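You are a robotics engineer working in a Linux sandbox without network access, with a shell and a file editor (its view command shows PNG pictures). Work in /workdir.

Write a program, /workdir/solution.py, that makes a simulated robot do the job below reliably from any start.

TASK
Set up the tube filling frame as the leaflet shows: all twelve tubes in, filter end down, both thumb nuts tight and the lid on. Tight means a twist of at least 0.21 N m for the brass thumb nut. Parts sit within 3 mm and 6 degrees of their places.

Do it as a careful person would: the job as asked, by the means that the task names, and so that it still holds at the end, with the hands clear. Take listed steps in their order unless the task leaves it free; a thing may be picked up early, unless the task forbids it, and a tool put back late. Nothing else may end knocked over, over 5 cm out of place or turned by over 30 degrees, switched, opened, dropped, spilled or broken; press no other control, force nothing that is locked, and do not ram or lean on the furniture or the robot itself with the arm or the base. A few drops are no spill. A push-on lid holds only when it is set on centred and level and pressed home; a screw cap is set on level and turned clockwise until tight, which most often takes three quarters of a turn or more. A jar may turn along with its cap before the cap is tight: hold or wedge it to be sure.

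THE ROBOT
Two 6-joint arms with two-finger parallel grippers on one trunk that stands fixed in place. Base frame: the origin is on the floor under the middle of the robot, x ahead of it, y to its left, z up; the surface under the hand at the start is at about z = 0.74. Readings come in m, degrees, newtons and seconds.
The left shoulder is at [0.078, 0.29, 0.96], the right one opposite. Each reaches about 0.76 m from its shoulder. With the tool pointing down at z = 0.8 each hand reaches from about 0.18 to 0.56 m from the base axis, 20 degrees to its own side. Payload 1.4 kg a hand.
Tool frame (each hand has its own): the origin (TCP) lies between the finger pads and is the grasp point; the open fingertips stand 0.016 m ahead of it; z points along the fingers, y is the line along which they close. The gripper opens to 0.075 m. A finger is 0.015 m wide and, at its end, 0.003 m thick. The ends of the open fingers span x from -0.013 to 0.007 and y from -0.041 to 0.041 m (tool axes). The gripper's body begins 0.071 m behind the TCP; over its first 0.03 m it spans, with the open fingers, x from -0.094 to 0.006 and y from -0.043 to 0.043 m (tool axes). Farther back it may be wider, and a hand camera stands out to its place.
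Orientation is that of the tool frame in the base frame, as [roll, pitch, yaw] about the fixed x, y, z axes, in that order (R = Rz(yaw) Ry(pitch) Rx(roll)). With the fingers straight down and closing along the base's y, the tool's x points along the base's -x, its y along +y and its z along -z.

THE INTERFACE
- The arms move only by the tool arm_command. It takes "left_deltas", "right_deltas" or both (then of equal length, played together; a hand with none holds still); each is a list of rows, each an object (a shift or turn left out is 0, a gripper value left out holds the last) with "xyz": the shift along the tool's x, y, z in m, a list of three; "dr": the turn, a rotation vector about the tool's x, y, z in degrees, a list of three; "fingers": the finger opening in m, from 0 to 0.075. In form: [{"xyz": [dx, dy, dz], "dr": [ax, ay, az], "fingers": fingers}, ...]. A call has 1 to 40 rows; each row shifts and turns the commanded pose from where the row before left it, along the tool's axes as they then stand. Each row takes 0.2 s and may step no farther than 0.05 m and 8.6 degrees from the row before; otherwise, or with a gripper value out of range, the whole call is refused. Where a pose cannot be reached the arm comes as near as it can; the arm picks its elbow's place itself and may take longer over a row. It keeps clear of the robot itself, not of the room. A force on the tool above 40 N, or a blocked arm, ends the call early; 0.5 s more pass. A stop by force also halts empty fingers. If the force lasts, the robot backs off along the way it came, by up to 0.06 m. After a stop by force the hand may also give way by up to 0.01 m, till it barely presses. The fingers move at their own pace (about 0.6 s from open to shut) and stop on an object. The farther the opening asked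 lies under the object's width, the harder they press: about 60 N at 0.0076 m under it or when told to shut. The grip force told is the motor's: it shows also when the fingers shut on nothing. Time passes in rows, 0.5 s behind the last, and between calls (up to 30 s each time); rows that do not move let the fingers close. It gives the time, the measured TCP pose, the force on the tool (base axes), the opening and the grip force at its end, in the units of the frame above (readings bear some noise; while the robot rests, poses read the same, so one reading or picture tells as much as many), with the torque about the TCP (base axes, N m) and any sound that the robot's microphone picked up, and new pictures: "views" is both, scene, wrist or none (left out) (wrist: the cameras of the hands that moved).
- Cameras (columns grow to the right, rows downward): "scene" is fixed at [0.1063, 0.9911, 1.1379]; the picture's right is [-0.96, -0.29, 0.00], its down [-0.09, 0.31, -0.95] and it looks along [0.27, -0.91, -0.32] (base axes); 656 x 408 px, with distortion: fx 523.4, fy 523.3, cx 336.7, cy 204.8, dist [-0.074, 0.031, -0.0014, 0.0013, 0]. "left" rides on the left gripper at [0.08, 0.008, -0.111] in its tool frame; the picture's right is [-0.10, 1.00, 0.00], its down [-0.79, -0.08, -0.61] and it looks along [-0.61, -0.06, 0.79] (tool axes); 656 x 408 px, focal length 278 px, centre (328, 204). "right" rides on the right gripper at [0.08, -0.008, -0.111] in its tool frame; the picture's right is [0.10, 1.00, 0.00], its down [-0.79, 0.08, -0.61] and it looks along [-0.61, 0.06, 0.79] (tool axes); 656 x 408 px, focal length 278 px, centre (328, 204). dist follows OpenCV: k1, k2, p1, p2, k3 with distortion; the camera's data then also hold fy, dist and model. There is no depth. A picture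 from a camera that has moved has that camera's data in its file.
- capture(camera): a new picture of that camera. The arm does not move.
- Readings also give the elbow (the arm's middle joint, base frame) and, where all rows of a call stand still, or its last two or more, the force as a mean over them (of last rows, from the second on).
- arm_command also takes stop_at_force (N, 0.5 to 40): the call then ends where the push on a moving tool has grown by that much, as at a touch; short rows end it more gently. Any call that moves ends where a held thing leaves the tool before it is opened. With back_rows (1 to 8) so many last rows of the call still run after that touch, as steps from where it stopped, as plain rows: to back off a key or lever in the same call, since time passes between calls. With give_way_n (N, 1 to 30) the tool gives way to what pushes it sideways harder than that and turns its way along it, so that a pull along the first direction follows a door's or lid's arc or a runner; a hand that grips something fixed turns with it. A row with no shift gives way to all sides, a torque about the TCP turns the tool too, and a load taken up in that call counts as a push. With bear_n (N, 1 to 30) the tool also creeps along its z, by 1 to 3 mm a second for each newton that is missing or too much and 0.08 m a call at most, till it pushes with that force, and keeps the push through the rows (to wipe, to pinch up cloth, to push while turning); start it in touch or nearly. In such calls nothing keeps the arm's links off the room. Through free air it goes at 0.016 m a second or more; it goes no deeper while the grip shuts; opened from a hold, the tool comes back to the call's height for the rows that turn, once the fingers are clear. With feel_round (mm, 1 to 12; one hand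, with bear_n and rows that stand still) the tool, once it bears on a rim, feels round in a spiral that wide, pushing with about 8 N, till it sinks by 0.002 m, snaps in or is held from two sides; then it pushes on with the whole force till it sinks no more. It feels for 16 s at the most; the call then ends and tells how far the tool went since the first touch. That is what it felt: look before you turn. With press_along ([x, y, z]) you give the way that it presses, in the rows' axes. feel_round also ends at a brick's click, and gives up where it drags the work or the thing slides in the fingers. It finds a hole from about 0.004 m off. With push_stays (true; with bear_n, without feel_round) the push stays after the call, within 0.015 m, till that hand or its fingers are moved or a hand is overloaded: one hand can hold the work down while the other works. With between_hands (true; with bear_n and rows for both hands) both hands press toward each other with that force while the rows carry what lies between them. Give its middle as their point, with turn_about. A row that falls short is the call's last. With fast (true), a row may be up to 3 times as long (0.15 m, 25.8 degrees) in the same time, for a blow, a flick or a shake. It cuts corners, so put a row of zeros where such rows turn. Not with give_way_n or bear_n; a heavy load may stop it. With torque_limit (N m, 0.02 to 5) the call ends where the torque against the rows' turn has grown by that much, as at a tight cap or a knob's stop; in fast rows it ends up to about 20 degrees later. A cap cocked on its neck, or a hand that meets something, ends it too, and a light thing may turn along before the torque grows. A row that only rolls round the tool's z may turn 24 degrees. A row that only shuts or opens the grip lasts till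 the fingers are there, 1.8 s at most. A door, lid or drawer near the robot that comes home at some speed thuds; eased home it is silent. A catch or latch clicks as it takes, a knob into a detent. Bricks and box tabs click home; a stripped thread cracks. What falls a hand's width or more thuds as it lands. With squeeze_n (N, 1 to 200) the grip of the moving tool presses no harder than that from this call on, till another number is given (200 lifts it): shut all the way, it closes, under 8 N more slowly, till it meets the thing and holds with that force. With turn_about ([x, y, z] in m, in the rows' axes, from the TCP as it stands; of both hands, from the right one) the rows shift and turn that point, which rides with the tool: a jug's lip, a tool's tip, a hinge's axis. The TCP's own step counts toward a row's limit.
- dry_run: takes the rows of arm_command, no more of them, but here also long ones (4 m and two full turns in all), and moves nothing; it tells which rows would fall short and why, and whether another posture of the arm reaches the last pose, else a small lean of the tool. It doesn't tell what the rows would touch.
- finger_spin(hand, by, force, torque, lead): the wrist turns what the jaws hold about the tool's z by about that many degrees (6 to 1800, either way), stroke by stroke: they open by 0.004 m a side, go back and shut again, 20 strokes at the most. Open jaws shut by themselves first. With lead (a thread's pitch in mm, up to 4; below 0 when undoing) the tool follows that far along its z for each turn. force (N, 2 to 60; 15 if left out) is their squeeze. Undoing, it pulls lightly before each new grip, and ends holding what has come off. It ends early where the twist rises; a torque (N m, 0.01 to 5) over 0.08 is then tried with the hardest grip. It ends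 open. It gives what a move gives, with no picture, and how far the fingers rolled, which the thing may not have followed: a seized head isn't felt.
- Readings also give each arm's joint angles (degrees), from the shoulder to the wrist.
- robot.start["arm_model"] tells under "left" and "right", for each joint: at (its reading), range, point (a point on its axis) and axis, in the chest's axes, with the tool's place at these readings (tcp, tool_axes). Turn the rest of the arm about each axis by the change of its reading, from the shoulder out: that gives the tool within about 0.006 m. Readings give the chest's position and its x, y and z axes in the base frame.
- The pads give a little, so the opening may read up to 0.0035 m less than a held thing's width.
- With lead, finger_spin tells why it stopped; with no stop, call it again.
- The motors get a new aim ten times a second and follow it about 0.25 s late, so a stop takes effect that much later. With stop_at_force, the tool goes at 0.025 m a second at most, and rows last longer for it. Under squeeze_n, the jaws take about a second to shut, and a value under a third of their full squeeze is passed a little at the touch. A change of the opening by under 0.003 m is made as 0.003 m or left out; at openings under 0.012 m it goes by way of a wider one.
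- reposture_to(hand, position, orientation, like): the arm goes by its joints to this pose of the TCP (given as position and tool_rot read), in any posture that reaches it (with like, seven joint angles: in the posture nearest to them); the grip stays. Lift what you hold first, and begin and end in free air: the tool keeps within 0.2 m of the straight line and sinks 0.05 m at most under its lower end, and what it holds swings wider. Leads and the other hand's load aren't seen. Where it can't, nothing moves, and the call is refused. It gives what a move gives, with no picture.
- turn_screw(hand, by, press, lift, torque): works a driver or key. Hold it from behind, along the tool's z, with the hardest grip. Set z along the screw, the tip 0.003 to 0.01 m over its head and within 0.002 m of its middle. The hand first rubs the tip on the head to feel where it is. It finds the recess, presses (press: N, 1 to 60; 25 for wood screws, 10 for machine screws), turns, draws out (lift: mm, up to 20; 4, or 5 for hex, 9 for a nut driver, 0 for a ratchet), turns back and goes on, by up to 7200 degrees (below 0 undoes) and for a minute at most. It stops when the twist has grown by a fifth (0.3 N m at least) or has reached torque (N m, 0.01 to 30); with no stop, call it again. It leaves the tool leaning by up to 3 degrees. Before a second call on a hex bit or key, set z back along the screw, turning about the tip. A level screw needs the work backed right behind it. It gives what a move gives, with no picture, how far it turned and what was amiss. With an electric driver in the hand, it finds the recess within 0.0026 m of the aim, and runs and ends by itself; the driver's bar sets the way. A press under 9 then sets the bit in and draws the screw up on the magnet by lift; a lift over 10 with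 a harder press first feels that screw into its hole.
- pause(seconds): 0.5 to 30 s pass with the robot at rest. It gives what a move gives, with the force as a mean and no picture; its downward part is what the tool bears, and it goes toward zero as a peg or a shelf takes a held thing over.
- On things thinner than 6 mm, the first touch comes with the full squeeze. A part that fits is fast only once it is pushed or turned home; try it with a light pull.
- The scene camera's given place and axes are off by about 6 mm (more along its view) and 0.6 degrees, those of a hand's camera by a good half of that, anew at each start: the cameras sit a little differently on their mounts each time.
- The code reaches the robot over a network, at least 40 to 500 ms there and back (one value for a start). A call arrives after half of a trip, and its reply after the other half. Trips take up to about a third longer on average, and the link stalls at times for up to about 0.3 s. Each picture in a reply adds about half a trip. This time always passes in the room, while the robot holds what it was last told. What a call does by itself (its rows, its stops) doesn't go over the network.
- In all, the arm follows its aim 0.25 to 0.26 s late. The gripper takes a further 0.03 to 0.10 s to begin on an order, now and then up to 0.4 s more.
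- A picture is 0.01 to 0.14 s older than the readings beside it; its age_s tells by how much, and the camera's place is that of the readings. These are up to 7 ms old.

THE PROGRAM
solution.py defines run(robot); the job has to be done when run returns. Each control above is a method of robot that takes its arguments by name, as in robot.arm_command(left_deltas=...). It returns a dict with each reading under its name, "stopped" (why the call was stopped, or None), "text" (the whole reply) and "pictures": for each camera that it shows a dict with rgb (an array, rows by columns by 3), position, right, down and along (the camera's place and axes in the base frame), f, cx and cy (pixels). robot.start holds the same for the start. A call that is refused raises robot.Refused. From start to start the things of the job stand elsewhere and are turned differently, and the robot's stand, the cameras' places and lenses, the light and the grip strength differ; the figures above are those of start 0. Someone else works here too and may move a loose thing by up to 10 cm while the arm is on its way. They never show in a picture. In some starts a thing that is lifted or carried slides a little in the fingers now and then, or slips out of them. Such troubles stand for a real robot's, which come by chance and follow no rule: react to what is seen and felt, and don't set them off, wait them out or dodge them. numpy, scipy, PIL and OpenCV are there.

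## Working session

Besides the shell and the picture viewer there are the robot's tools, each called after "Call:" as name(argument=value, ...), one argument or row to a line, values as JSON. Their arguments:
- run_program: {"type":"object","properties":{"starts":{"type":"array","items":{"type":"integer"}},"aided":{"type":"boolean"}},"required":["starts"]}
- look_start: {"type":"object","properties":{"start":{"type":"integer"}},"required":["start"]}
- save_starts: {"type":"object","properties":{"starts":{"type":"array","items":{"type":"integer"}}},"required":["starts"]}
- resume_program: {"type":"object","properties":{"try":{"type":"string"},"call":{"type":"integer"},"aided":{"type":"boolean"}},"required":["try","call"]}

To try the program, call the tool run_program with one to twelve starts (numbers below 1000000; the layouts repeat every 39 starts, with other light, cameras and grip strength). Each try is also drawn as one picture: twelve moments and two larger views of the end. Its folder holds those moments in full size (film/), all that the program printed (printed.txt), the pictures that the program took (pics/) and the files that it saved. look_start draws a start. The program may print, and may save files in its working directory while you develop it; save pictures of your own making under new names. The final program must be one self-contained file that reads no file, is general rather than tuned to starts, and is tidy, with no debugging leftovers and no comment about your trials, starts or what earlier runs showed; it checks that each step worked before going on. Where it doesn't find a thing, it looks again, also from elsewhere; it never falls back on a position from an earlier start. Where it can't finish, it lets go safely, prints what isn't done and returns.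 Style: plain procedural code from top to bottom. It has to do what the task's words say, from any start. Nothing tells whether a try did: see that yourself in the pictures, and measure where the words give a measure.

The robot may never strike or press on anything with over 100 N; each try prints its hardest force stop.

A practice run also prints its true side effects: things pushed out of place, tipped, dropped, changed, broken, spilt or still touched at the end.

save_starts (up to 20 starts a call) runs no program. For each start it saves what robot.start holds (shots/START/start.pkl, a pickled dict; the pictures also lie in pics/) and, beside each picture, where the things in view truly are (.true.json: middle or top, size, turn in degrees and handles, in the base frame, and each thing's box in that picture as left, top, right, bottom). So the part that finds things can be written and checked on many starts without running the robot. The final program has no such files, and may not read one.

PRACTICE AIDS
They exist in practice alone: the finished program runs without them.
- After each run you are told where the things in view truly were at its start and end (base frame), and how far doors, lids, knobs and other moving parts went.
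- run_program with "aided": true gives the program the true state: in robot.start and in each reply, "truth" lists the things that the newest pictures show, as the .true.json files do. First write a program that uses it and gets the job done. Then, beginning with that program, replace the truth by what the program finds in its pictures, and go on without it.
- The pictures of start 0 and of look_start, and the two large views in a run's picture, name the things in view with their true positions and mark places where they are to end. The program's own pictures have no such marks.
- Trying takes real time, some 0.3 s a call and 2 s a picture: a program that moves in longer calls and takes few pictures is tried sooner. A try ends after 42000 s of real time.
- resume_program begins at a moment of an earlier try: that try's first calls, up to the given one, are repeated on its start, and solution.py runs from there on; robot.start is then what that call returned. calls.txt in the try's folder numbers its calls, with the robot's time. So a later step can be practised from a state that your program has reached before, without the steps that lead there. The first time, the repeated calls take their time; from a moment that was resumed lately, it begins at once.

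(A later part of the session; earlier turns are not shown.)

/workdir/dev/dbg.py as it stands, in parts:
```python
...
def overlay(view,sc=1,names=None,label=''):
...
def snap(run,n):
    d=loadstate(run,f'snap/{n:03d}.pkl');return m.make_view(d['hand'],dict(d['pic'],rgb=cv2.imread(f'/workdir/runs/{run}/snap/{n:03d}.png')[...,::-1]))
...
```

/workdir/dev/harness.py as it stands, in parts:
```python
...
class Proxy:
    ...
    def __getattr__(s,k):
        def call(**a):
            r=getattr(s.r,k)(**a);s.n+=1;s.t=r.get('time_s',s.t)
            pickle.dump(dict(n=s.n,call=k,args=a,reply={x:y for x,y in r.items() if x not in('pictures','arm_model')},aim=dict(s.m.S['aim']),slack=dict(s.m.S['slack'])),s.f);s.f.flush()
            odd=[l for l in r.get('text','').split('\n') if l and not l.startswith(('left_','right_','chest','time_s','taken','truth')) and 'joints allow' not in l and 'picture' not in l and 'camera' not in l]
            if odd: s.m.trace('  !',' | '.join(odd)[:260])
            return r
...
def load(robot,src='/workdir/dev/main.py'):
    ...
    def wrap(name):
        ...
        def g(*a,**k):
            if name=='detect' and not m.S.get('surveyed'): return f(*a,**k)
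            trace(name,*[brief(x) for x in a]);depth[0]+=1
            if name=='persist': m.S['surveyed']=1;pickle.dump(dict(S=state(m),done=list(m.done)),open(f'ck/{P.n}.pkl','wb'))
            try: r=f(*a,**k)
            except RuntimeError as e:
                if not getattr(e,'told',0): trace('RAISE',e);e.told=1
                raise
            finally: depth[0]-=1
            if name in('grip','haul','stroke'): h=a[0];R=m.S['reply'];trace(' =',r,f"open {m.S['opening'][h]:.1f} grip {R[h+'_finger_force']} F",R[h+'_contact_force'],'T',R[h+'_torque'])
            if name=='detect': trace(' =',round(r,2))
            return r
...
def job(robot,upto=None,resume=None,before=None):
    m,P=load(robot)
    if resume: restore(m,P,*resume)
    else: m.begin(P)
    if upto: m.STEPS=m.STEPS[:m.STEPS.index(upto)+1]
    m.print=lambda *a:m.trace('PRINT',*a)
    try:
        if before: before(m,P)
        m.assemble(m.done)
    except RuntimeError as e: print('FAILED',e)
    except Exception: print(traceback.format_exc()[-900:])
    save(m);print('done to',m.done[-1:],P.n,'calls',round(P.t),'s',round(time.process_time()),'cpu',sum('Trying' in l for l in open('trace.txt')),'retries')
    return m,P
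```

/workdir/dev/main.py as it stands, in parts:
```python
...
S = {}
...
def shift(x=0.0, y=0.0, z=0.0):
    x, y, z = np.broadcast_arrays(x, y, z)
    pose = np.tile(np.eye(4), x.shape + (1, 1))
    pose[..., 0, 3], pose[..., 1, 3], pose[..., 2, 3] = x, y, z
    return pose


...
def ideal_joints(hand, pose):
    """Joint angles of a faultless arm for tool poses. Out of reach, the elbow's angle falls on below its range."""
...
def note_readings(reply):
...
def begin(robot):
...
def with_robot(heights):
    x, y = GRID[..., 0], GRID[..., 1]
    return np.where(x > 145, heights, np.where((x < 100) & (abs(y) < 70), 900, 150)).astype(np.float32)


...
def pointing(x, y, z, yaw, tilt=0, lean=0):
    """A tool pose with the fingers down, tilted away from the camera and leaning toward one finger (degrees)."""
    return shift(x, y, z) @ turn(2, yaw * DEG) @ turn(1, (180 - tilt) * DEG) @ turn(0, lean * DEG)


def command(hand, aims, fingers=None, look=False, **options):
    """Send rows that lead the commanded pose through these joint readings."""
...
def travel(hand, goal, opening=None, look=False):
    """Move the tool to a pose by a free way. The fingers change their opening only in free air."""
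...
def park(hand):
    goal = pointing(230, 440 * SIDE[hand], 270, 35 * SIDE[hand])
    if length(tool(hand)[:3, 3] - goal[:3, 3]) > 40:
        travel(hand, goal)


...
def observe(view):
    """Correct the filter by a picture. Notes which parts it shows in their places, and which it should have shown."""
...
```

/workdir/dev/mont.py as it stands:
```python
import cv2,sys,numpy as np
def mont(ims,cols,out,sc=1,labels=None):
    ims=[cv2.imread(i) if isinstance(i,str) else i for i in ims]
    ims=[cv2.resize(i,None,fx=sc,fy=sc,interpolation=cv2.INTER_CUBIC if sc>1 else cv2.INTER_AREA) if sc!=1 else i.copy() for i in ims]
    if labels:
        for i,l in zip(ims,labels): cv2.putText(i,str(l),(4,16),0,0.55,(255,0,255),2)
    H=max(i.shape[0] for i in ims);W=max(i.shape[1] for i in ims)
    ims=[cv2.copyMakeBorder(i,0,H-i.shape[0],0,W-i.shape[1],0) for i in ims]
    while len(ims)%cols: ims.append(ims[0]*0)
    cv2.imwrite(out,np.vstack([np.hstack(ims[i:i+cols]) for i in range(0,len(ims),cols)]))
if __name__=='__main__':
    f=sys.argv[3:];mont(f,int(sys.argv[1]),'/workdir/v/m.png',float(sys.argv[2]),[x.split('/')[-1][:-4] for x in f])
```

```bash
cd /workdir/dev; sed -i "s/'taken','truth'))/'taken','truth','stops so far'))/; s/if odd: s.m.trace('  !',' | '.join(odd)\[:260\])/if odd: s.m.trace('  !',' | '.join(odd).replace('(the readings are from after the stop); the commanded pose is now the measured one','')[:200])/; s/trace('RAISE',e)/trace('RAISE',str(e)[:70])/; s/m.print=lambda \*a:m.trace('PRINT',\*a)/m.print=lambda *a:m.trace('PRINT',' '.join(map(str,a))[:50])/" harness.py
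cat > calls.py <<'EOF'
"""python3 calls.py RUN FROM TO: per call true tool pose estimate is not stored; prints readings"""
import sys,pickle,numpy as np
np.set_printoptions(precision=1,suppress=True,linewidth=200)
def log(run):
    f=open(f'/workdir/runs/{run}/log.pkl','rb');out=[]
    while 1:
        try: out.append(pickle.load(f))
        except Exception: return out
if __name__=='__main__':
  for e in log(sys.argv[1]):
    if int(sys.argv[2])<=e['n']<=int(sys.argv[3]):
        a,r=e['args'],e['reply'];hs=[h for h in('left','right') if h+'_deltas' in a] or [a.get('camera') or a.get('hand')];h=hs[0];rows=a.get(h+'_deltas',[])
        if h+'_position' not in r: continue
        print(e['n'],h[0],len(rows),{k:v for k,v in a.items() if 'deltas' not in k and v!='none'} or '',np.array(r[h+'_position'])*1000-(0,0,740),np.array(r[h+'_tool_rot']).round(),'F',r[h+'_contact_force'],'T',r[h+'_torque'],'o%.1f'%(r[h+'_opening']*1000),r[h+'_finger_force'],(r['stopped'] or '')[:40])
EOF
python3 calls.py 024_start1 17 30; python3 calls.py 024_start9 36 42; grep -v 'stops so far' ../runs/024_start23/trace.txt | cut -c1-150 | head -150
```

```text
17 r 11  [ 229.5 -441.7  267.2] [-179.   -0.  145.] F [2.3, -1.4, 1.4] T [-0.02, -0.05, -0.06] o0.0 0.0 
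18 r 22 {'views': 'wrist'} [294.9 137.  203.3] [ 178.   23. -119.] F [-0.9, -2.5, 0.2] T [-0.07, 0.0, 0.03] o32.0 0.0 
19 r 7  [294.6 133.4  78. ] [ 179.   21. -120.] F [-5.2, -9.5, 25.6] T [0.89, -0.53, 0.11] o32.0 0.1 
20 r 5  [306.5 167.3  74.8] [ 177.   30. -119.] F [-6.3, -5.7, 26.4] T [0.21, -0.63, 0.0] o31.7 0.1 
21 r 8  [301.3 148.1  81. ] [ 178.   26. -120.] F [-3.6, -7.5, 16.9] T [0.6, -0.37, -0.02] o32.0 0.7 stopped in row 8 (right hand): the force
22 l 2  [229.  439.5 269.8] [ 180.   -0. -145.] F [0.4, -0.6, -0.3] T [0.01, -0.03, -0.02] o0.0 0.1 
23 r 5  [303.5 147.1 189. ] [ 178.   26. -120.] F [-0.9, -1.7, -1.4] T [0.09, -0.02, -0.06] o32.0 0.1 
24 r 5 {'views': 'wrist'} [299.1 136.  191.7] [ 178.   22. -119.] F [-3.2, -6.2, -2.1] T [0.07, 0.02, -0.02] o32.0 0.0 
25 r 8  [296.7 137.4  71.4] [ 179.   23. -119.] F [-7.0, -8.6, 27.4] T [0.86, -0.82, 0.08] o31.9 0.1 
26 r 2  [304.4 165.1  71.1] [ 177.   28. -119.] F [-8.8, -4.3, 26.8] T [0.33, -0.93, 0.01] o31.3 0.0 
27 r 6  [298.2 143.9  68.9] [ 178.   24. -120.] F [-9.2, -7.6, 34.6] T [0.93, -1.04, -0.04] o31.5 0.0 
28 r 2  [296.7 142.4  78.7] [ 177.   24. -120.] F [-3.6, -5.6, 17.0] T [0.7, -0.52, -0.02] o32.0 0.0 stopped in row 2 (right hand): the force
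29 l 2  [228.9 439.6 269.8] [ 180.   -0. -145.] F [-0.4, 0.4, -0.3] T [-0.02, 0.01, 0.01] o0.0 0.0 
30 r 5  [300.5 139.9 185.8] [ 177.   23. -120.] F [-0.9, -1.3, -2.4] T [0.05, -0.03, -0.03] o32.0 0.1 
36 r 1  [ 382.3 -523.9  108.8] [-180.   -1.  129.] F [-0.2, -0.6, -2.2] T [0.01, -0.04, 0.06] o40.0 0.0 
37 r 25 {'views': 'wrist'} [ 480.4 -105.1  196.6] [ 178.   36. -122.] F [-1.1, -1.1, -1.8] T [-0.04, 0.01, -0.07] o31.0 0.1 
38 r 7  [ 472.4 -104.9   70.3] [ 176.   35. -122.] F [-12.9, -11.0, 25.4] T [0.8, -1.31, -0.16] o31.7 4.1 
39 r 4  [ 490.7 -105.6   67. ] [ 179.   38. -121.] F [-12.7, -16.6, 28.7] T [1.25, -1.0, -0.22] o31.1 0.9 
40 r 3  [ 494.8 -105.6   66.9] [-179.   38. -120.] F [-14.0, -18.8, 30.7] T [1.34, -1.06, -0.18] o31.0 0.0 
41 r 4  [ 496.4 -107.1   73.9] [-178.   38. -120.] F [-12.1, -8.2, 14.6] T [0.59, -0.81, -0.06] o31.1 1.0 stopped in row 3 (right hand): the force
42 l 2  [228.8 439.8 270.9] [ 180.   -0. -145.] F [0.3, 0.2, 0.5] T [-0.01, 0.02, -0.02] o0.0 0.0 
c17 p16 t61  persist station_base
c17 p16 t61  persist advance pad
c17 p16 t61   pick left pad <46,-0,18>
c18 p17 t79     see l 11 bad: t1 t2 t3 t5 
c23 p17 t86    grip left pad
c24 p17 t88     = None open 52.8 grip 50.6 F [-9.8, 0.5, 1.7] T [-0.07, -0.08, -0.13]
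c26 p18 t92     see l 12 bad: t1 t2 t3  held pad ok [577.3 269.4  90.5]
c26 p18 t92   put_in_frame left pad
c27 p19 t99     see l 13 bad:   held pad ok [370.7 -30.9 177.7]
c28 p19 t100    thread left pad <0,0,16>
c28 p19 t100     line_up left pad <0,0,16> 139 [0. 0.]
c36 p20 t107       see l 14 bad:   held pad ok [370.3 -30.9 155.9]
c36 p20 t107      watch_over left pad
c37 p21 t112        see r 9 bad: t1 t10 t11 t12 t3 t5 t6 t8  held pad ok [368.8 -32.1 161.7]
c45 p22 t119       see l 13 bad: t4  held pad ok [370.2 -30.  149. ]
c53 p23 t126       see l 14 bad:   held pad ok [368.  -30.8 156.1]
c55 p24 t129      see l 13 bad:   held pad ok [369.  -32.2 143.8]
c56 p24 t134    let_go left pad base <368,-31,17> #6
c58 p25 t138      see l 13 bad:  
c58 p25 t138  persist advance block
c58 p25 t138   pick left block <-1,0,23>
c59 p26 t143     see l 7 bad: base t12 
c63 p26 t148    grip left block
c64 p26 t150     = None open 55.9 grip 51.0 F [-1.4, 1.0, 3.8] T [-0.04, 0.19, -0.1]
c66 p26 t155      ! stopped in row 7 (left hand): the held thing left the tool; the commanded pose is now the measured one
c66 p26 t155    RAISE stopped in row 7 (left hand): the held thing left the tool; the commanded pose is now the measured one
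c66 p26 t155   PRINT Trying again: stopped in row 7 (left hand): the held thing left the tool; the commanded pose is now the measured one
c66 p26 t155   recover
c66 p26 t155    forget block
c68 p26 t157   search block
c69 p27 t160     see l 14 bad:  
c70 p28 t163     see l 14 bad:  
c70 p28 t163    detect (,) block <0,0,0> [470.8 257.1] 170
c70 p28 t163     = 0.99
c70 p28 t163   pick left block <-1,0,23>
c72 p29 t169     see l 11 bad: t10 t2 t4 t5 
c76 p29 t174    grip left block
c77 p29 t177     = None open 55.9 grip 51.0 F [5.6, -0.5, 5.2] T [-0.03, 0.26, 0.12]
c79 p30 t180     see l 10 bad: t2 t3 t4 t5  held block ok [511.7 239.8  95. ]
c79 p30 t180   put_in_frame left block
c80 p31 t186     see l 5 bad:   held block ok [367.7 -42.  188.5]
c81 p31 t188    thread left block <0,0,24>
c81 p31 t188     line_up left block <0,0,24> 131 [0. 0.]
c89 p32 t195       see l 6 bad:   held block ok [367.2 -40.1 154.4]
c89 p32 t195      watch_over left block
c90 p33 t198        see r 16 bad:   held block ok [367.4 -40.5 155.1]
c98 p34 t205       see l 6 bad:   held block ok [366.9 -39.2 156.7]
c100 p35 t208      see l 7 bad:   held block ok [368.1 -39.5 142.7]
c101 p35 t212    let_go left block base <367,-39,25> #6
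c103 p36 t216      see l 10 bad:  
c103 p36 t216  persist advance tube 12
c103 p36 t216   pick left tube 12 <3,-0,89>
c105 p37 t221     see l 10 bad: t3 t4 t5 t6 t7 t8 t9 tray 
c107 p37 t225    RAISE stopped in row 4 (left hand): the force on the tool passed its limit at 43 N (the readings are from after the stop); the comman
c107 p37 t225   PRINT Trying again: stopped in row 4 (left hand): the force on the tool passed its limit at 43 N (the readings are from after the stop
c107 p37 t225   recover
c109 p37 t227   pick left tube 12 <3,-0,89>
c110 p38 t229     see l 10 bad: t10 t3 t4 t5 t6 t7 t8 t9 
c111 p38 t232    RAISE stopped in row 5 (left hand): the force on the tool passed its limit at 46 N (the readings are from after the stop); the comman
c111 p38 t232   PRINT Trying again: stopped in row 5 (left hand): the force on the tool passed its limit at 46 N (the readings are from after the stop
c111 p38 t232   recover
c113 p38 t235   pick left tube 12 <3,2,89>
c114 p39 t237     see l 13 bad: t12 t2 t4 t6 
c119 p39 t244    grip left tube 12
c120 p39 t247     = None open 7.0 grip 37.8 F [-1.8, -0.3, 2.1] T [0.09, -0.01, 0.01]
c122 p40 t252     see l 18 bad: t4  held tube 12 ok [290.7 264.8 133.4]
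c122 p40 t252   put_in_frame left tube 12
c123 p41 t256     see l 9 bad:   held tube 12 ok [430.7 -64.3  85.5]
c124 p41 t258    thread left tube 12 <-70,14,0>
c124 p41 t258     line_up left tube 12 <-70,14,0> 34 [0. 0.]
c132 p42 t265       see l 9 bad: pad  held tube 12 ok [431.  -62.4  53.8]
c140 p43 t272       see l 9 bad: pad  held tube 12 ok [433.9 -64.7  58.3]
c148 p44 t278       see l 9 bad: pad  held tube 12 ok [433.9 -63.6  58.1]
c150 p45 t281      see l 9 bad: pad  held tube 12 ok [433.8 -63.4  47.3]
c151 p45 t284    let_go left tube 12 block <433,-63,23> #6
c153 p46 t287      see l 8 bad: t12 
c155 p47 t292      see l 10 bad:  
c155 p47 t292  persist advance tube 10
c155 p47 t292   pick left tube 10 <3,1,89>
c156 p48 t296     see l 15 bad: t10 t2 t4 t6 t8 
c161 p48 t303    grip left tube 10
c162 p48 t306     = None open 6.7 grip 34.0 F [-0.9, -1.2, 0.1] T [0.06, -0.02, 0.03]
c164 p49 t310     see l 14 bad: t3 t4 t6 t8  held tube 10 ok [288.5 234.1 131.6]
c164 p49 t310   put_in_frame left tube 10
c165 p50 t314     see l 10 bad:   held tube 10 ok [434.  -34.8 149.7]
c166 p50 t316    thread left tube 10 <-70,-14,0>
c166 p50 t316     line_up left tube 10 <-70,-14,0> 34 [0. 0.]
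c174 p51 t323       see l 9 bad: t12  held tube 10 ok [437.9 -35.9  57.9]
c182 p52 t330       see l 9 bad: t12  held tube 10 ok [438.  -35.6  57.7]
c190 p53 t337       see l 9 bad: t12  held tube 10 ok [439.6 -37.1  59.5]
c198 p54 t344       see l 9 bad: t12  held tube 10 ok [439.1 -36.6  58.9]
c206 p55 t350       see l 9 bad: t12  held tube 10 ok [436.7 -34.2  56.1]
c208 p56 t353      see l 8 bad: t10 t12  held tube 10 BAD [438.3 -35.   52.7]
c208 p56 t353     RAISE the tube doesn't sit in the hand as it should
c208 p56 t353   PRINT Trying again: the tube doesn't sit in the hand as it should
c208 p56 t353   recover
c210 p56 t357   put_in_frame left tube 10
c211 p57 t360     see l 9 bad:   held tube 10 ok [433.4 -34.2 149.3]
c212 p57 t363    thread left tube 10 <-70,-14,0>
c212 p57 t363     line_up left tube 10 <-70,-14,0> 34 [0. 0.]
c220 p58 t369       see l 9 bad: t12  held tube 10 ok [437.  -35.5  56.5]
c228 p59 t376       see l 10 bad:   held tube 10 ok [435.9 -34.3  55.6]
c236 p60 t383       see l 9 bad: t10  held tube 10 BAD [435.1 -33.7  55. ]
c236 p60 t383      RAISE the tube doesn't sit in the hand as it should
c236 p60 t383   PRINT Trying again: the tube doesn't sit in the hand as it should
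c236 p60 t383   recover
c238 p60 t386   put_in_frame left tube 10
c239 p61 t389     see l 9 bad: t12  held tube 10 ok [433.9 -33.3 147.2]
c240 p61 t391    thread left tube 10 <-70,-14,0>
c240 p61 t391     line_up left tube 10 <-70,-14,0> 34 [0. 0.]
c248 p62 t398       see l 11 bad:   held tube 10 ok [437.9 -35.9  57.2]
c251 p63 t400       see l 11 bad:   held tube 10 ok [437.3 -35.5  57. ]
c253 p64 t403      see l 11 bad:   held tube 10 ok [435.8 -35.7  51.3]
c254 p64 t406     line_up left tube 10 <-70,-14,0> 34 [-0.  0.]
c262 p65 t412       see l 11 bad:   held tube 10 ok [437.1 -35.   56.1]
c264 p66 t415      see l 11 bad:   held tube 10 ok [437.2 -34.3  51.7]
c265 p66 t417     line_up left tube 10 <-70,-14,0> 34 [ 0.  -0.5]
c272 p67 t423       see l 11 bad:   held tube 10 ok [436.8 -36.   57. ]
c274 p68 t426      see l 11 bad:   held tube 10 ok [434.9 -34.7  51.6]
c275 p68 t428     line_up left tube 10 <-70,-14,0> 34 [0.5 0.6]
c280 p69 t432       see l 11 bad:   held tube 10 ok [437.3 -35.3  56.6]
c285 p70 t436       see l 11 bad:   held tube 10 ok [437.8 -34.3  56.5]
c287 p71 t438      see l 11 bad:   held tube 10 ok [436.8 -33.6  51.1]
c288 p71 t441     line_up left tube 10 <-70,-14,0> 34 [-0.9 -0.2]
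c296 p72 t448       see l 11 bad:   held tube 10 ok [438.5 -35.4  56.7]
c304 p73 t455       see l 11 bad:   held tube 10 ok [437.6 -36.   57.9]
c312 p74 t461       see l 11 bad:   held tube 10 ok [437.4 -36.4  59.2]
c320 p75 t468       see l 11 bad:   held tube 10 ok [435.2 -34.8  55.8]
c328 p76 t475       see l 11 bad:   held tube 10 ok [436.  -35.6  57.4]
c330 p77 t478      see l 11 bad:   held tube 10 ok [435.5 -35.4  51.4]
c331 p77 t480     line_up left tube 10 <-70,-14,0> 34 [ 0.9 -0.6]
c339 p78 t486       see l 11 bad:   held tube 10 ok [436.2 -35.2  55.3]
c347 p79 t493       see l 11 bad:   held tube 10 ok [437.  -35.8  56.8]
c355 p80 t500       see l 11 bad:   held tube 10 ok [437.8 -36.6  58. ]
c357 p81 t503      see l 11 bad:   held tube 10 ok [437.7 -36.9  46.9]
c358 p81 t506    let_go left tube 10 block <437,-35,23> #6
c360 p82 t509      see l 9 bad: t10 
c362 p83 t514      see l 9 bad: t10 t12 
c363 p84 t516      see l 8 bad: t10 t12 
c363 p84 t516     forget tube 10
c363 p84 t516     RAISE the tube isn't where it was let go
c363 p84 t516   PRINT Trying again: the tube isn't where it was let go
c363 p84 t516   recover
```

View /workdir/runs/024_start1/film.png

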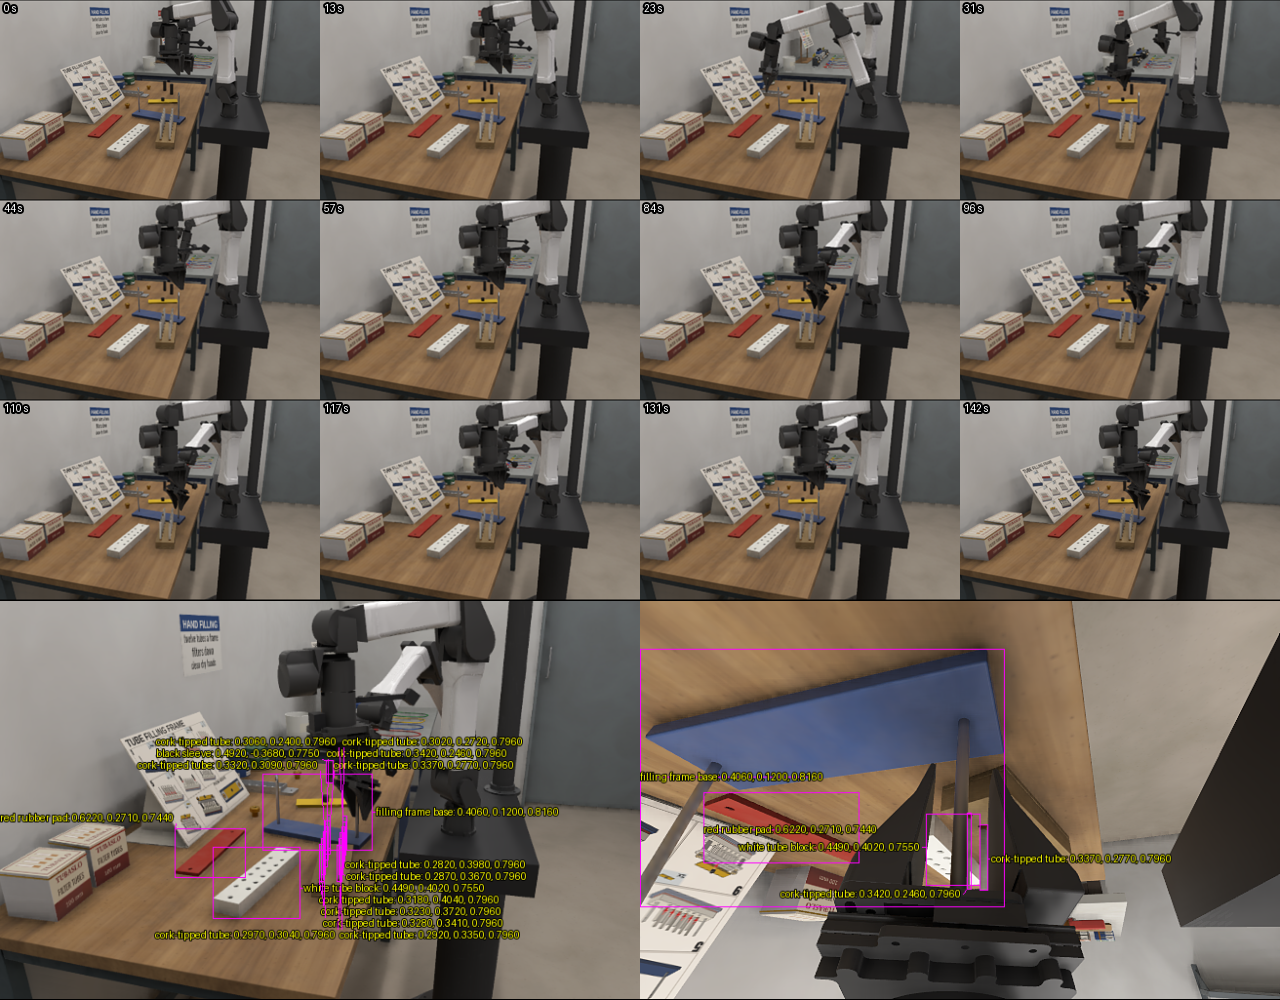

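```bash
cd /workdir/dev; python3 calls.py 024_start23 104 120; cat > t19.py <<'EOF'
import sys
from dbg import *
run=sys.argv[1];ims=[];sc=float(sys.argv[2])
for a in sys.argv[3:]:
    n,*box=map(int,a.split(','));v=snap(run,n);m.observe(v);im=overlay(v,sc,label=str(n))
    if box: im=im[int(box[1]*sc):int(box[3]*sc),int(box[0]*sc):int(box[2]*sc)]
    ims.append(im)
mont(ims,2 if len(ims)>1 else 1,'/workdir/v/m.png')
EOF
python3 t19.py 024_start23 1.4 37 39 42 46
```

```text
104 l 1  [363.4 -38.5 113.7] [-178.    8.  175.] F [-0.1, -0.7, -2.3] T [-0.02, -0.09, 0.02] o74.9 0.0 
105 l 18 {'views': 'wrist'} [287.6 271.9 153.4] [-179.   31.   94.] F [4.0, -0.2, 0.1] T [0.04, 0.08, 0.05] o21.8 0.1 
106 l 4  [283.1 266.8 115.9] [-177.   33.   95.] F [-3.0, 4.0, 25.9] T [0.03, -0.31, 0.0] o21.5 0.1 
107 l 4  [285.5 265.8 120.1] [-178.   33.   95.] F [-2.6, 4.4, 21.6] T [0.1, -0.34, 0.06] o21.6 0.0 stopped in row 4 (left hand): the force 
108 l 3  [285.3 265.5 146.2] [-178.   33.   95.] F [0.5, 0.6, -2.3] T [-0.02, -0.03, -0.03] o21.8 0.0 
109 r 2  [ 258.4 -252.   245.4] [-178.   34. -163.] F [0.2, 0.3, -0.8] T [0.04, 0.01, 0.0] o0.0 9.8 
110 l 5 {'views': 'wrist'} [287.6 273.6 148.2] [-178.   30.   94.] F [-1.3, 0.4, 1.0] T [-0.06, 0.04, 0.01] o21.8 0.1 
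111 l 5  [283.  266.3 122. ] [-177.   34.   95.] F [-0.2, 2.1, 6.1] T [0.03, -0.11, 0.06] o21.7 0.0 stopped in row 5 (left hand): the force 
112 l 3  [281.7 266.6 155.5] [-177.   34.   95.] F [-0.4, 0.9, -1.8] T [0.04, -0.03, -0.01] o21.8 0.0 
113 r 2  [ 258.3 -251.8  245.4] [-178.   34. -163.] F [-0.2, -0.9, -0.7] T [0.02, 0.01, 0.02] o0.0 9.8 
114 l 9 {'views': 'wrist'} [286.3 272.7 154.5] [-178.   30.  123.] F [2.4, 1.7, 0.6] T [-0.04, 0.02, -0.05] o21.8 0.0 
115 l 4  [279.5 271.6 110.6] [-177.   29.  124.] F [-0.7, 0.4, 1.2] T [0.01, 0.02, -0.02] o21.8 0.1 
116 l 3  [289.7 272.  107.7] [-179.   31.  123.] F [-1.1, -0.3, 1.4] T [0.05, 0.04, -0.01] o21.8 0.0 
117 l 2  [288.7 271.4 109.8] [-180.   31.  122.] F [2.5, 1.3, -0.6] T [0.06, 0.04, 0.0] o21.8 0.0 
118 l 2  [287.2 272.1 108.3] [-178.   30.  124.] F [-2.3, -1.5, -0.7] T [0.04, -0.04, 0.02] o21.8 0.1 
119 l 5  [286.9 271.8  96.8] [-178.   30.  124.] F [0.8, -0.2, 1.6] T [0.03, 0.09, 0.02] o21.8 0.1 
120 l 6 {'squeeze_n': 4} [287.2 272.2  96.1] [-178.   31.  124.] F [-1.8, -0.3, 2.1] T [0.09, -0.01, 0.01] o7.0 37.8 
```

View /workdir/v/m.png

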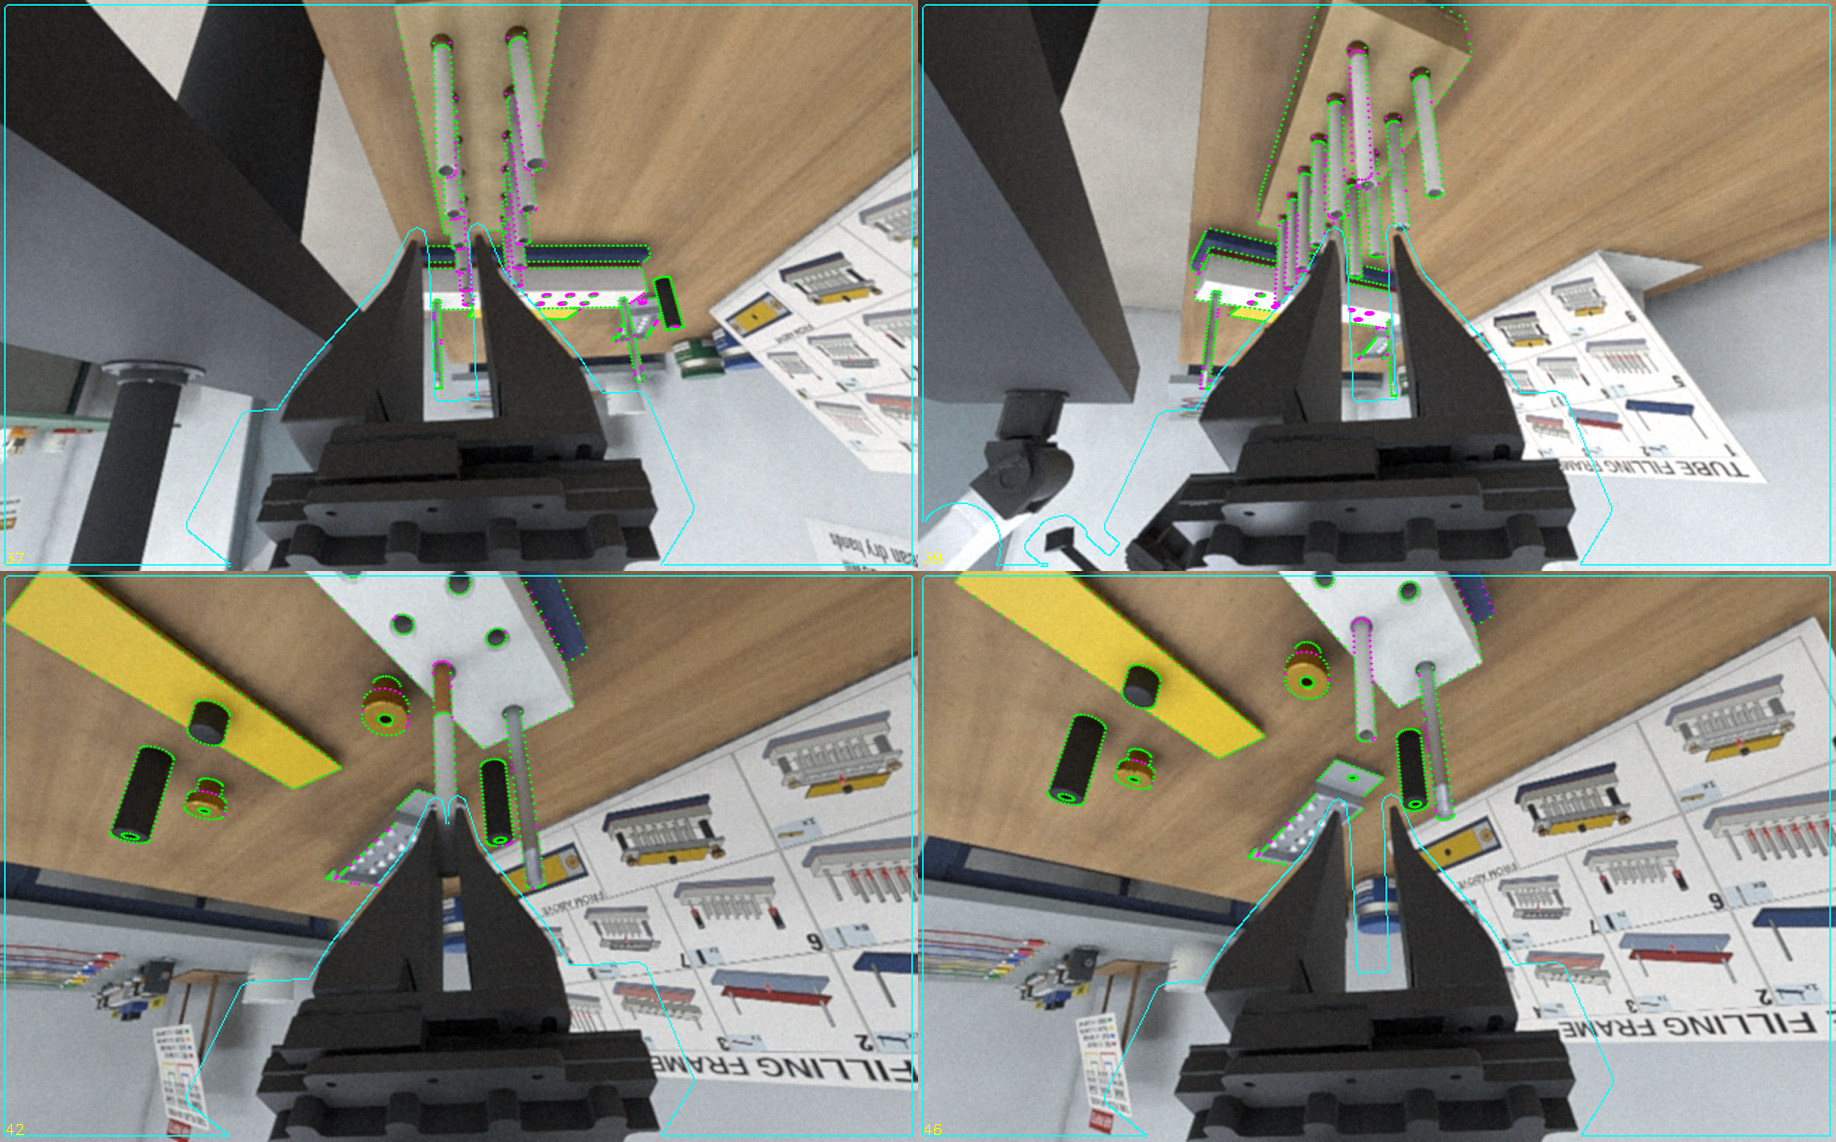

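```bash
cd /workdir/dev; cat > t20.py <<'EOF'
import sys
from dbg import *
from calls import log
def joints(r,h):
    P=m.shift(*(1000*np.array(r[h+'_position'])-(0,0,740)));P[:3,:3]=m.Rotation.from_euler('xyz',r[h+'_tool_rot'],degrees=True).as_matrix();return m.ideal_joints(h,P)
if __name__=='__main__':
  L=log(sys.argv[1]);h=sys.argv[2]
  for a,b in zip(sys.argv[3::2],sys.argv[4::2]):
    for i,e in enumerate(L[:-1]):
        if int(a)<=e['n']<=int(b) and h+'_deltas' in e['args']:
            aim=L[i+1]['aim'][h];q=joints(e['reply'],h);q0=joints(L[i-1]['reply'],h)
            print(e['n'],len(e['args'][h+'_deltas']),'daim',(aim-e['aim'][h])/m.DEG,'dq',(q-q0)/m.DEG,'aim-q',(aim-q)/m.DEG)
EOF
python3 t20.py 024_start23 left 27 36 105 106 114 119 124 140
```

```text
27 30 daim [ -48.9  -32.4   38.6  -12.9  -14.  -130.9] dq [ -49.1  -33.    39.2  -12.5  -14.6 -132.1] aim-q [ 0.1  0.1 -0.3 -0.3  0.5  0.8]
28 3 daim [-0.3 -0.5  4.3 -4.1  0.  -1.2] dq [-0.1 -0.1  4.1 -3.7  0.4  0. ] aim-q [-0.1 -0.3 -0.1 -0.7  0.1 -0.4]
29 1 daim [ 0.1  0.6 -0.2  0.   0.   0. ] dq [ 0.1  0.   0.1 -0.5  0.1  0.1] aim-q [-0.   0.2 -0.4 -0.2  0.  -0.5]
30 2 daim [-0.2 -0.3  0.9 -0.4 -1.1 -0. ] dq [-0.1  0.   0.4 -0.1 -0.4 -0.1] aim-q [-0.1 -0.1  0.1 -0.5 -0.7 -0.5]
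31 1 daim [-0.1  0.4  0.   0.   0.   0. ] dq [-0.2  0.3  0.1 -0.3 -0.1  0. ] aim-q [ 0.  -0.1  0.1 -0.3 -0.5 -0.5]
32 1 daim [ 0.1 -0.5  0.2  0.   0.   0. ] dq [ 0.2 -0.  -0.3  0.1 -0.1  0. ] aim-q [-0.1 -0.5  0.6 -0.4 -0.5 -0.5]
33 1 daim [-0.2 -0.2  0.4  0.   0.   0. ] dq [-0.2 -0.3  1.  -0.  -0.  -0.1] aim-q [-0.1 -0.5  0.  -0.3 -0.5 -0.4]
34 1 daim [ 0.2 -0.1 -0.4 -0.1  1.   0.9] dq [ 0.1  0.  -0.3  0.   0.2  0.1] aim-q [-0.  -0.6 -0.1 -0.5  0.4  0.4]
35 1 daim [ 0.  -0.  -0.2  0.   0.   0. ] dq [-0.   0.1 -0.6  0.1  0.1  0. ] aim-q [ 0.  -0.7  0.4 -0.6  0.3  0.4]
105 18 daim [ 50.8 -50.3  61.3  -1.8  34.5 132.6] dq [ 50.6 -51.1  61.6  -1.3  34.2 131.9] aim-q [ 0.3  0.3 -0.3  0.   0.6  1. ]
106 4 daim [  0.1   5.1   6.6 -11.6  -1.1   0. ] dq [ 0.2  4.5  5.7 -8.6  2.   0.6] aim-q [ 0.2  0.9  0.6 -3.  -2.4  0.4]
114 9 daim [ -2.  -11.    9.1 -17.8  -7.  -36.4] dq [ -2.  -10.8   8.8 -17.1  -6.7 -35.5] aim-q [-0.1  0.1  0.4 -1.2 -0.2 -1. ]
115 4 daim [ -0.1   5.5   7.3 -12.4   0.8  -0. ] dq [ -0.2   5.    7.2 -10.7  -0.1  -0.5] aim-q [-0.   0.7  0.5 -3.   0.6 -0.6]
116 3 daim [ 0.1  0.5  0.4 -2.4  0.2 -0.1] dq [ 0.   0.8  0.6 -3.8  0.1 -0.1] aim-q [ 0.1  0.4  0.3 -1.7  0.8 -0.7]
117 2 daim [-0.1 -1.3  0.7  0.   0.   0. ] dq [-0.1 -1.3  0.6 -0.1  0.   0.1] aim-q [ 0.1  0.3  0.4 -1.6  0.7 -0.7]
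118 2 daim [ 0.2  1.2 -0.8  1.8  0.1 -0.2] dq [ 0.2  1.1 -0.7  0.9  0.1 -0.1] aim-q [ 0.1  0.5  0.3 -0.7  0.8 -0.8]
119 5 daim [-0.1  2.   1.7 -4.2  0.1 -0.1] dq [ 0.   2.1  1.5 -3.3  0.1  0.1] aim-q [-0.1  0.4  0.5 -1.6  0.7 -1. ]
124 4 daim [-0.1  0.8  4.3 -4.7  0.7 -0.4] dq [ 0.   0.6  4.4 -4.5  0.1 -0.7] aim-q [ 0.3  0.5 -0.3 -1.   0.4 -0.4]
125 3 daim [ 0.4  1.2 -1.4  0.   0.   0. ] dq [ 0.2  1.1 -0.6 -0.7 -0.1 -0. ] aim-q [ 0.5  0.6 -1.1 -0.3  0.4 -0.4]
126 1 daim [ 0.2 -0.3 -0.1  0.   0.   0. ] dq [ 0.2  0.  -0.7 -0.   0.1  0.1] aim-q [ 0.5  0.3 -0.4 -0.3  0.3 -0.5]
127 1 daim [-0.1 -0.1  0.7  0.   0.   0. ] dq [-0.1 -0.1  0.9 -0.1 -0.1 -0.1] aim-q [ 0.5  0.3 -0.6 -0.2  0.4 -0.4]
128 1 daim [ 0.1 -0.1 -0.2  0.   0.   0. ] dq [ 0.2  0.  -0.3 -0.   0.1  0.1] aim-q [ 0.5  0.2 -0.5 -0.2  0.4 -0.5]
129 1 daim [-0.1 -0.1  0.3  0.   0.   0. ] dq [-0.  -0.1  0.5  0.   0.  -0.1] aim-q [ 0.3  0.1 -0.6 -0.2  0.3 -0.4]
130 1 daim [-0.  -0.1 -0.4  0.   0.   0. ] dq [-0.1  0.1 -0.9  0.1 -0.1 -0. ] aim-q [ 0.4 -0.  -0.1 -0.3  0.4 -0.3]
131 1 daim [ 0.1 -0.1  0.6  0.   0.   0. ] dq [ 0.1 -0.2  1.2 -0.1  0.1  0.1] aim-q [ 0.5  0.  -0.7 -0.2  0.3 -0.4]Traceback (most recent call last):
  File "/workdir/dev/t20.py", line 11, in <module>
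    aim=L[i+1]['aim'][h];q=joints(e['reply'],h);q0=joints(L[i-1]['reply'],h)
                                                   ~~~~~~^^^^^^^^^^^^^^^^^^^
  File "/workdir/dev/t20.py", line 5, in joints
    P=m.shift(*(1000*np.array(r[h+'_position'])-(0,0,740)));P[:3,:3]=m.Rotation.from_euler('xyz',r[h+'_tool_rot'],degrees=True).as_matrix();return m.ideal_joints(h,P)
                              ~^^^^^^^^^^^^^^^
KeyError: 'left_position'
```

```bash
cd /workdir; cat > solution.py <<'EOF'
import sys;sys.path.insert(0,'/workdir/dev')
import harness,numpy as np
def run(robot):
    m,P=harness.load(robot);m.begin(P);S=m.S;S['ground']=m.with_robot(100);h='left';D=m.DEG
    m.park('right');m.travel(h,m.pointing(430,60,220,-30,25))
    def pause(): m.note_readings(P.pause(seconds=0.5))
    pause()
    for j in (1,2,3,0,4):
        for st in (.1,.1,.1,.1,.2,.2,.4,.8,-.1,-.1,-.1,-.1,-.2,-.2,-.4,-.8):
            m.command(h,(S['aim'][h]+np.eye(6)[j]*st*D*(2 if j>2 else 1))[None]);pause()
    for j in (1,2,3):
      for rows in (1,4,10):
        for sg in (1,-1):
            m.command(h,S['aim'][h]+np.eye(6)[j]*sg*3*D*np.linspace(0,1,rows+1)[1:,None]);pause();pause()
EOF
```

```text
(no output)
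```

Call:
run_program(
  starts=[23],
)

```text
start 23: the program ran to its end; ended at 246 s after 217 calls; force stops 0; side effects: none; picture: runs/025_start23/film.png
truly, at the start (base frame, m): filling frame base middle [0.364, -0.036, 0.816], turned 172.0 degrees; red rubber pad middle [0.584, 0.262, 0.744], turned 90.0 degrees; white tube block middle [0.456, 0.254, 0.755], turned -96.0 degrees; cork-tipped tube middle [0.325, 0.27, 0.796], turned -89.0 degrees; cork-tipped tube middle [0.326, 0.238, 0.796], turned -89.0 degrees; cork-tipped tube middle [0.327, 0.206, 0.796], turned -89.0 degrees; cork-tipped tube middle [0.327, 0.174, 0.796], turned -89.0 degrees; cork-tipped tube middle [0.328, 0.142, 0.796], turned -89.0 degrees; cork-tipped tube middle [0.328, 0.11, 0.796], turned -89.0 degrees; cork-tipped tube middle [0.289, 0.27, 0.796], turned -89.0 degrees; cork-tipped tube middle [0.29, 0.238, 0.796], turned -89.0 degrees; cork-tipped tube middle [0.291, 0.206, 0.796], turned -89.0 degrees; cork-tipped tube middle [0.291, 0.174, 0.796], turned -89.0 degrees; cork-tipped tube middle [0.292, 0.142, 0.796], turned -89.0 degrees; cork-tipped tube middle [0.292, 0.11, 0.796], turned -89.0 degrees; black sleeve middle [0.365, -0.305, 0.775], turned 100.0 degrees
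truly, at the end (base frame, m): filling frame base middle [0.364, -0.036, 0.816], turned 172.0 degrees; red rubber pad middle [0.584, 0.262, 0.744], turned 90.0 degrees; white tube block middle [0.456, 0.254, 0.755], turned -96.0 degrees; cork-tipped tube middle [0.325, 0.27, 0.796], turned -89.0 degrees; cork-tipped tube middle [0.326, 0.238, 0.796], turned -89.0 degrees; cork-tipped tube middle [0.327, 0.206, 0.796], turned -89.0 degrees; cork-tipped tube middle [0.327, 0.174, 0.796], turned -89.0 degrees; cork-tipped tube middle [0.328, 0.142, 0.796], turned -89.0 degrees; cork-tipped tube middle [0.328, 0.11, 0.796], turned -89.0 degrees; cork-tipped tube middle [0.289, 0.27, 0.796], turned -89.0 degrees; cork-tipped tube middle [0.29, 0.238, 0.796], turned -89.0 degrees; cork-tipped tube middle [0.291, 0.206, 0.796], turned -89.0 degrees; cork-tipped tube middle [0.291, 0.174, 0.796], turned -89.0 degrees; cork-tipped tube middle [0.292, 0.142, 0.796], turned -89.0 degrees; cork-tipped tube middle [0.292, 0.11, 0.796], turned -89.0 degrees; black sleeve middle [0.365, -0.305, 0.775], turned 100.0 degrees
```

```bash
cd /workdir/dev; cat > t21.py <<'EOF'
from t20 import *
L=log('025_start23');h='left'
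J=lambda e:joints(e['reply'],h)/m.DEG
i=3;q0=J(L[2]);a0=L[3]['aim'][h]/m.DEG
for j in (1,2,3,0,4):
    A,Q,R=[],[],[]
    for k in range(16):
        A.append(L[i+1]['aim'][h][j]/m.DEG-a0[j]);Q.append(J(L[i])[j]-a0[j]);R.append(J(L[i+1])[j]-a0[j]);i+=2
    print('joint',j);print(' aim',np.array(A));print(' q  ',np.array(Q));print(' q+ ',np.array(R))
for j in (1,2,3):
  for rows in (1,4,10):
    for sg in (1,-1):
        a=L[i+1]['aim'][h]/m.DEG;print(j,rows,sg,*[(J(L[i+k])-a)[1:4] for k in range(3)]);i+=3
print(L[5]['reply']['text'])
EOF
python3 t21.py
```

```text
joint 1
 aim [0.1 0.2 0.3 0.4 0.6 0.8 1.2 2.  1.9 1.8 1.7 1.6 1.4 1.2 0.8 0. ]
 q   [-0.  -0.1  0.   0.   0.3  0.3  0.7  1.7  1.9  1.9  1.9  1.8  1.8  1.8  1.3  0.5]
 q+  [-0.  -0.1  0.   0.   0.3  0.3  0.7  1.9  1.9  1.9  1.9  1.8  1.8  1.8  1.3  0.5]
joint 2
 aim [0.1 0.2 0.3 0.4 0.6 0.8 1.2 2.  1.9 1.8 1.7 1.6 1.4 1.2 0.8 0. ]
 q   [0.1 0.1 0.6 0.7 0.6 0.6 0.9 1.6 1.6 1.5 1.7 1.8 1.1 1.  1.  0.3]
 q+  [0.2 0.2 0.6 0.5 0.9 0.6 0.9 1.6 1.7 1.5 1.8 1.8 1.  1.1 1.  0.1]
joint 3
 aim [0.2 0.4 0.6 0.8 1.2 1.6 2.4 4.  3.8 3.6 3.4 3.2 2.8 2.4 1.6 0. ]
 q   [0.  0.  0.  0.6 0.6 0.9 1.7 3.5 3.9 3.9 3.8 3.6 3.4 3.1 2.3 0.9]
 q+  [ 0.  -0.   0.   0.5  0.7  0.9  1.9  3.8  3.9  3.8  3.8  3.6  3.3  3.1  2.2  0.8]
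joint 0
 aim [0.1 0.2 0.3 0.4 0.6 0.8 1.2 2.  1.9 1.8 1.7 1.6 1.4 1.2 0.8 0. ]
 q   [0.2 0.2 0.3 0.4 0.7 0.9 1.2 2.  2.  1.9 1.8 1.8 1.6 1.3 0.9 0.1]
 q+  [0.1 0.2 0.3 0.4 0.6 0.8 1.2 2.1 2.  1.9 1.8 1.7 1.6 1.3 0.9 0.1]
joint 4
 aim [0.2 0.4 0.6 0.8 1.2 1.6 2.4 4.  3.8 3.6 3.4 3.2 2.8 2.4 1.6 0. ]
 q   [0.1 0.1 0.3 0.3 0.4 1.1 1.8 3.2 3.6 3.6 3.6 3.5 3.3 3.2 2.3 0.7]
 q+  [0.1 0.1 0.3 0.3 0.4 1.2 1.9 3.6 3.6 3.7 3.6 3.3 3.3 3.1 2.  0.3]
1 1 1 [-0.3  0.2  0.1] [-0.1  0.2  0.1] [-0.1  0.1  0.1]
1 1 -1 [0.3 0.1 0.1] [0.3 0.  0.2] [0.2 0.2 0. ]
1 4 1 [-0.3  0.2 -0. ] [-0.2  0.1  0.1] [-0.2  0.1  0.1]
1 4 -1 [ 0.5 -0.2  0.1] [ 0.4 -0.1  0.1] [ 0.4 -0.1  0.1]
1 10 1 [-0.4  0.4 -0. ] [-0.2  0.2  0. ] [-0.1  0.2  0. ]
1 10 -1 [ 0.7 -0.1 -0. ] [ 0.7 -0.2  0. ] [ 0.7 -0.3  0.1]
2 1 1 [ 0.4 -0.5  0. ] [ 0.4 -0.4 -0. ] [ 0.5 -0.5  0.1]
2 1 -1 [0.1 0.4 0.1] [0.1 0.4 0. ] [0.1 0.4 0.1]
2 4 1 [0.1 0.3 0.1] [-0.   0.5 -0. ] [-0.   0.5 -0. ]
2 4 -1 [ 0.1 -0.1  0. ] [ 0.1 -0.1  0. ] [ 0.1 -0.2  0.1]
2 10 1 [ 0.  -0.1 -0. ] [ 0. -0. -0.] [-0.  0. -0.]
2 10 -1 [-0.   0.1 -0.1] [ 0.1 -0.1  0. ] [ 0.1 -0.2  0. ]
3 1 1 [ 0.   0.1 -0.8] [ 0.1  0.  -0.4] [ 0.1  0.  -0.3]
3 1 -1 [0. 0. 1.] [ 0.1 -0.1  0.9] [ 0.  -0.   0.7]
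3 4 1 [ 0.1 -0.4 -0.2] [ 0.1 -0.4 -0.1] [ 0.1 -0.4 -0.1]
3 4 -1 [ 0.1 -0.5  1.1] [ 0.1 -0.4  0.8] [ 0.1 -0.4  0.8]
3 10 1 [-0.   0.2 -0.5] [-0.1  0.3 -0.6] [-0.1  0.3 -0.6]
3 10 -1 [ 0.1 -0.1  0.9] [ 0.1 -0.2  0.9] [-0.  -0.1  0.7]
time_s: 9.7
left_position: [0.4318, 0.0587, 0.9603]
left_tool_rot: [-179.5, 25.4, 150.3]
left_contact_force: [0.4, 0.6, 1.3]
left_torque: [0.01, 0.1, 0.02]
left_opening: 0.075
left_finger_force: 0.0
left_joint angles: [33.0, 24.1, 0.0, 80.8, 49.8, 91.0, 3.1]
left_elbow: [0.167, 0.2298, 1.201]
right_position: [0.23, -0.441, 1.0104]
right_tool_rot: [-179.3, -0.1, 145.0]
right_contact_force: [2.0, -0.5, 0.7]
right_torque: [0.04, -0.06, -0.04]
right_opening: 0.075
right_finger_force: 0.1
right_joint angles: [-38.5, -1.3, 0.0, 99.0, 82.4, 90.7, -3.4]
right_elbow: [0.071, -0.3089, 1.2241]
left joints allow a turn about the tool's z of: [120.0, -120.0]
chest position: [0.0001, -0.0001, 0.9601]
chest axes: [[1.0, 0.0, 0.0], [0.0, 1.0, 0.0], [0.0, 0.0, 1.0]]
```

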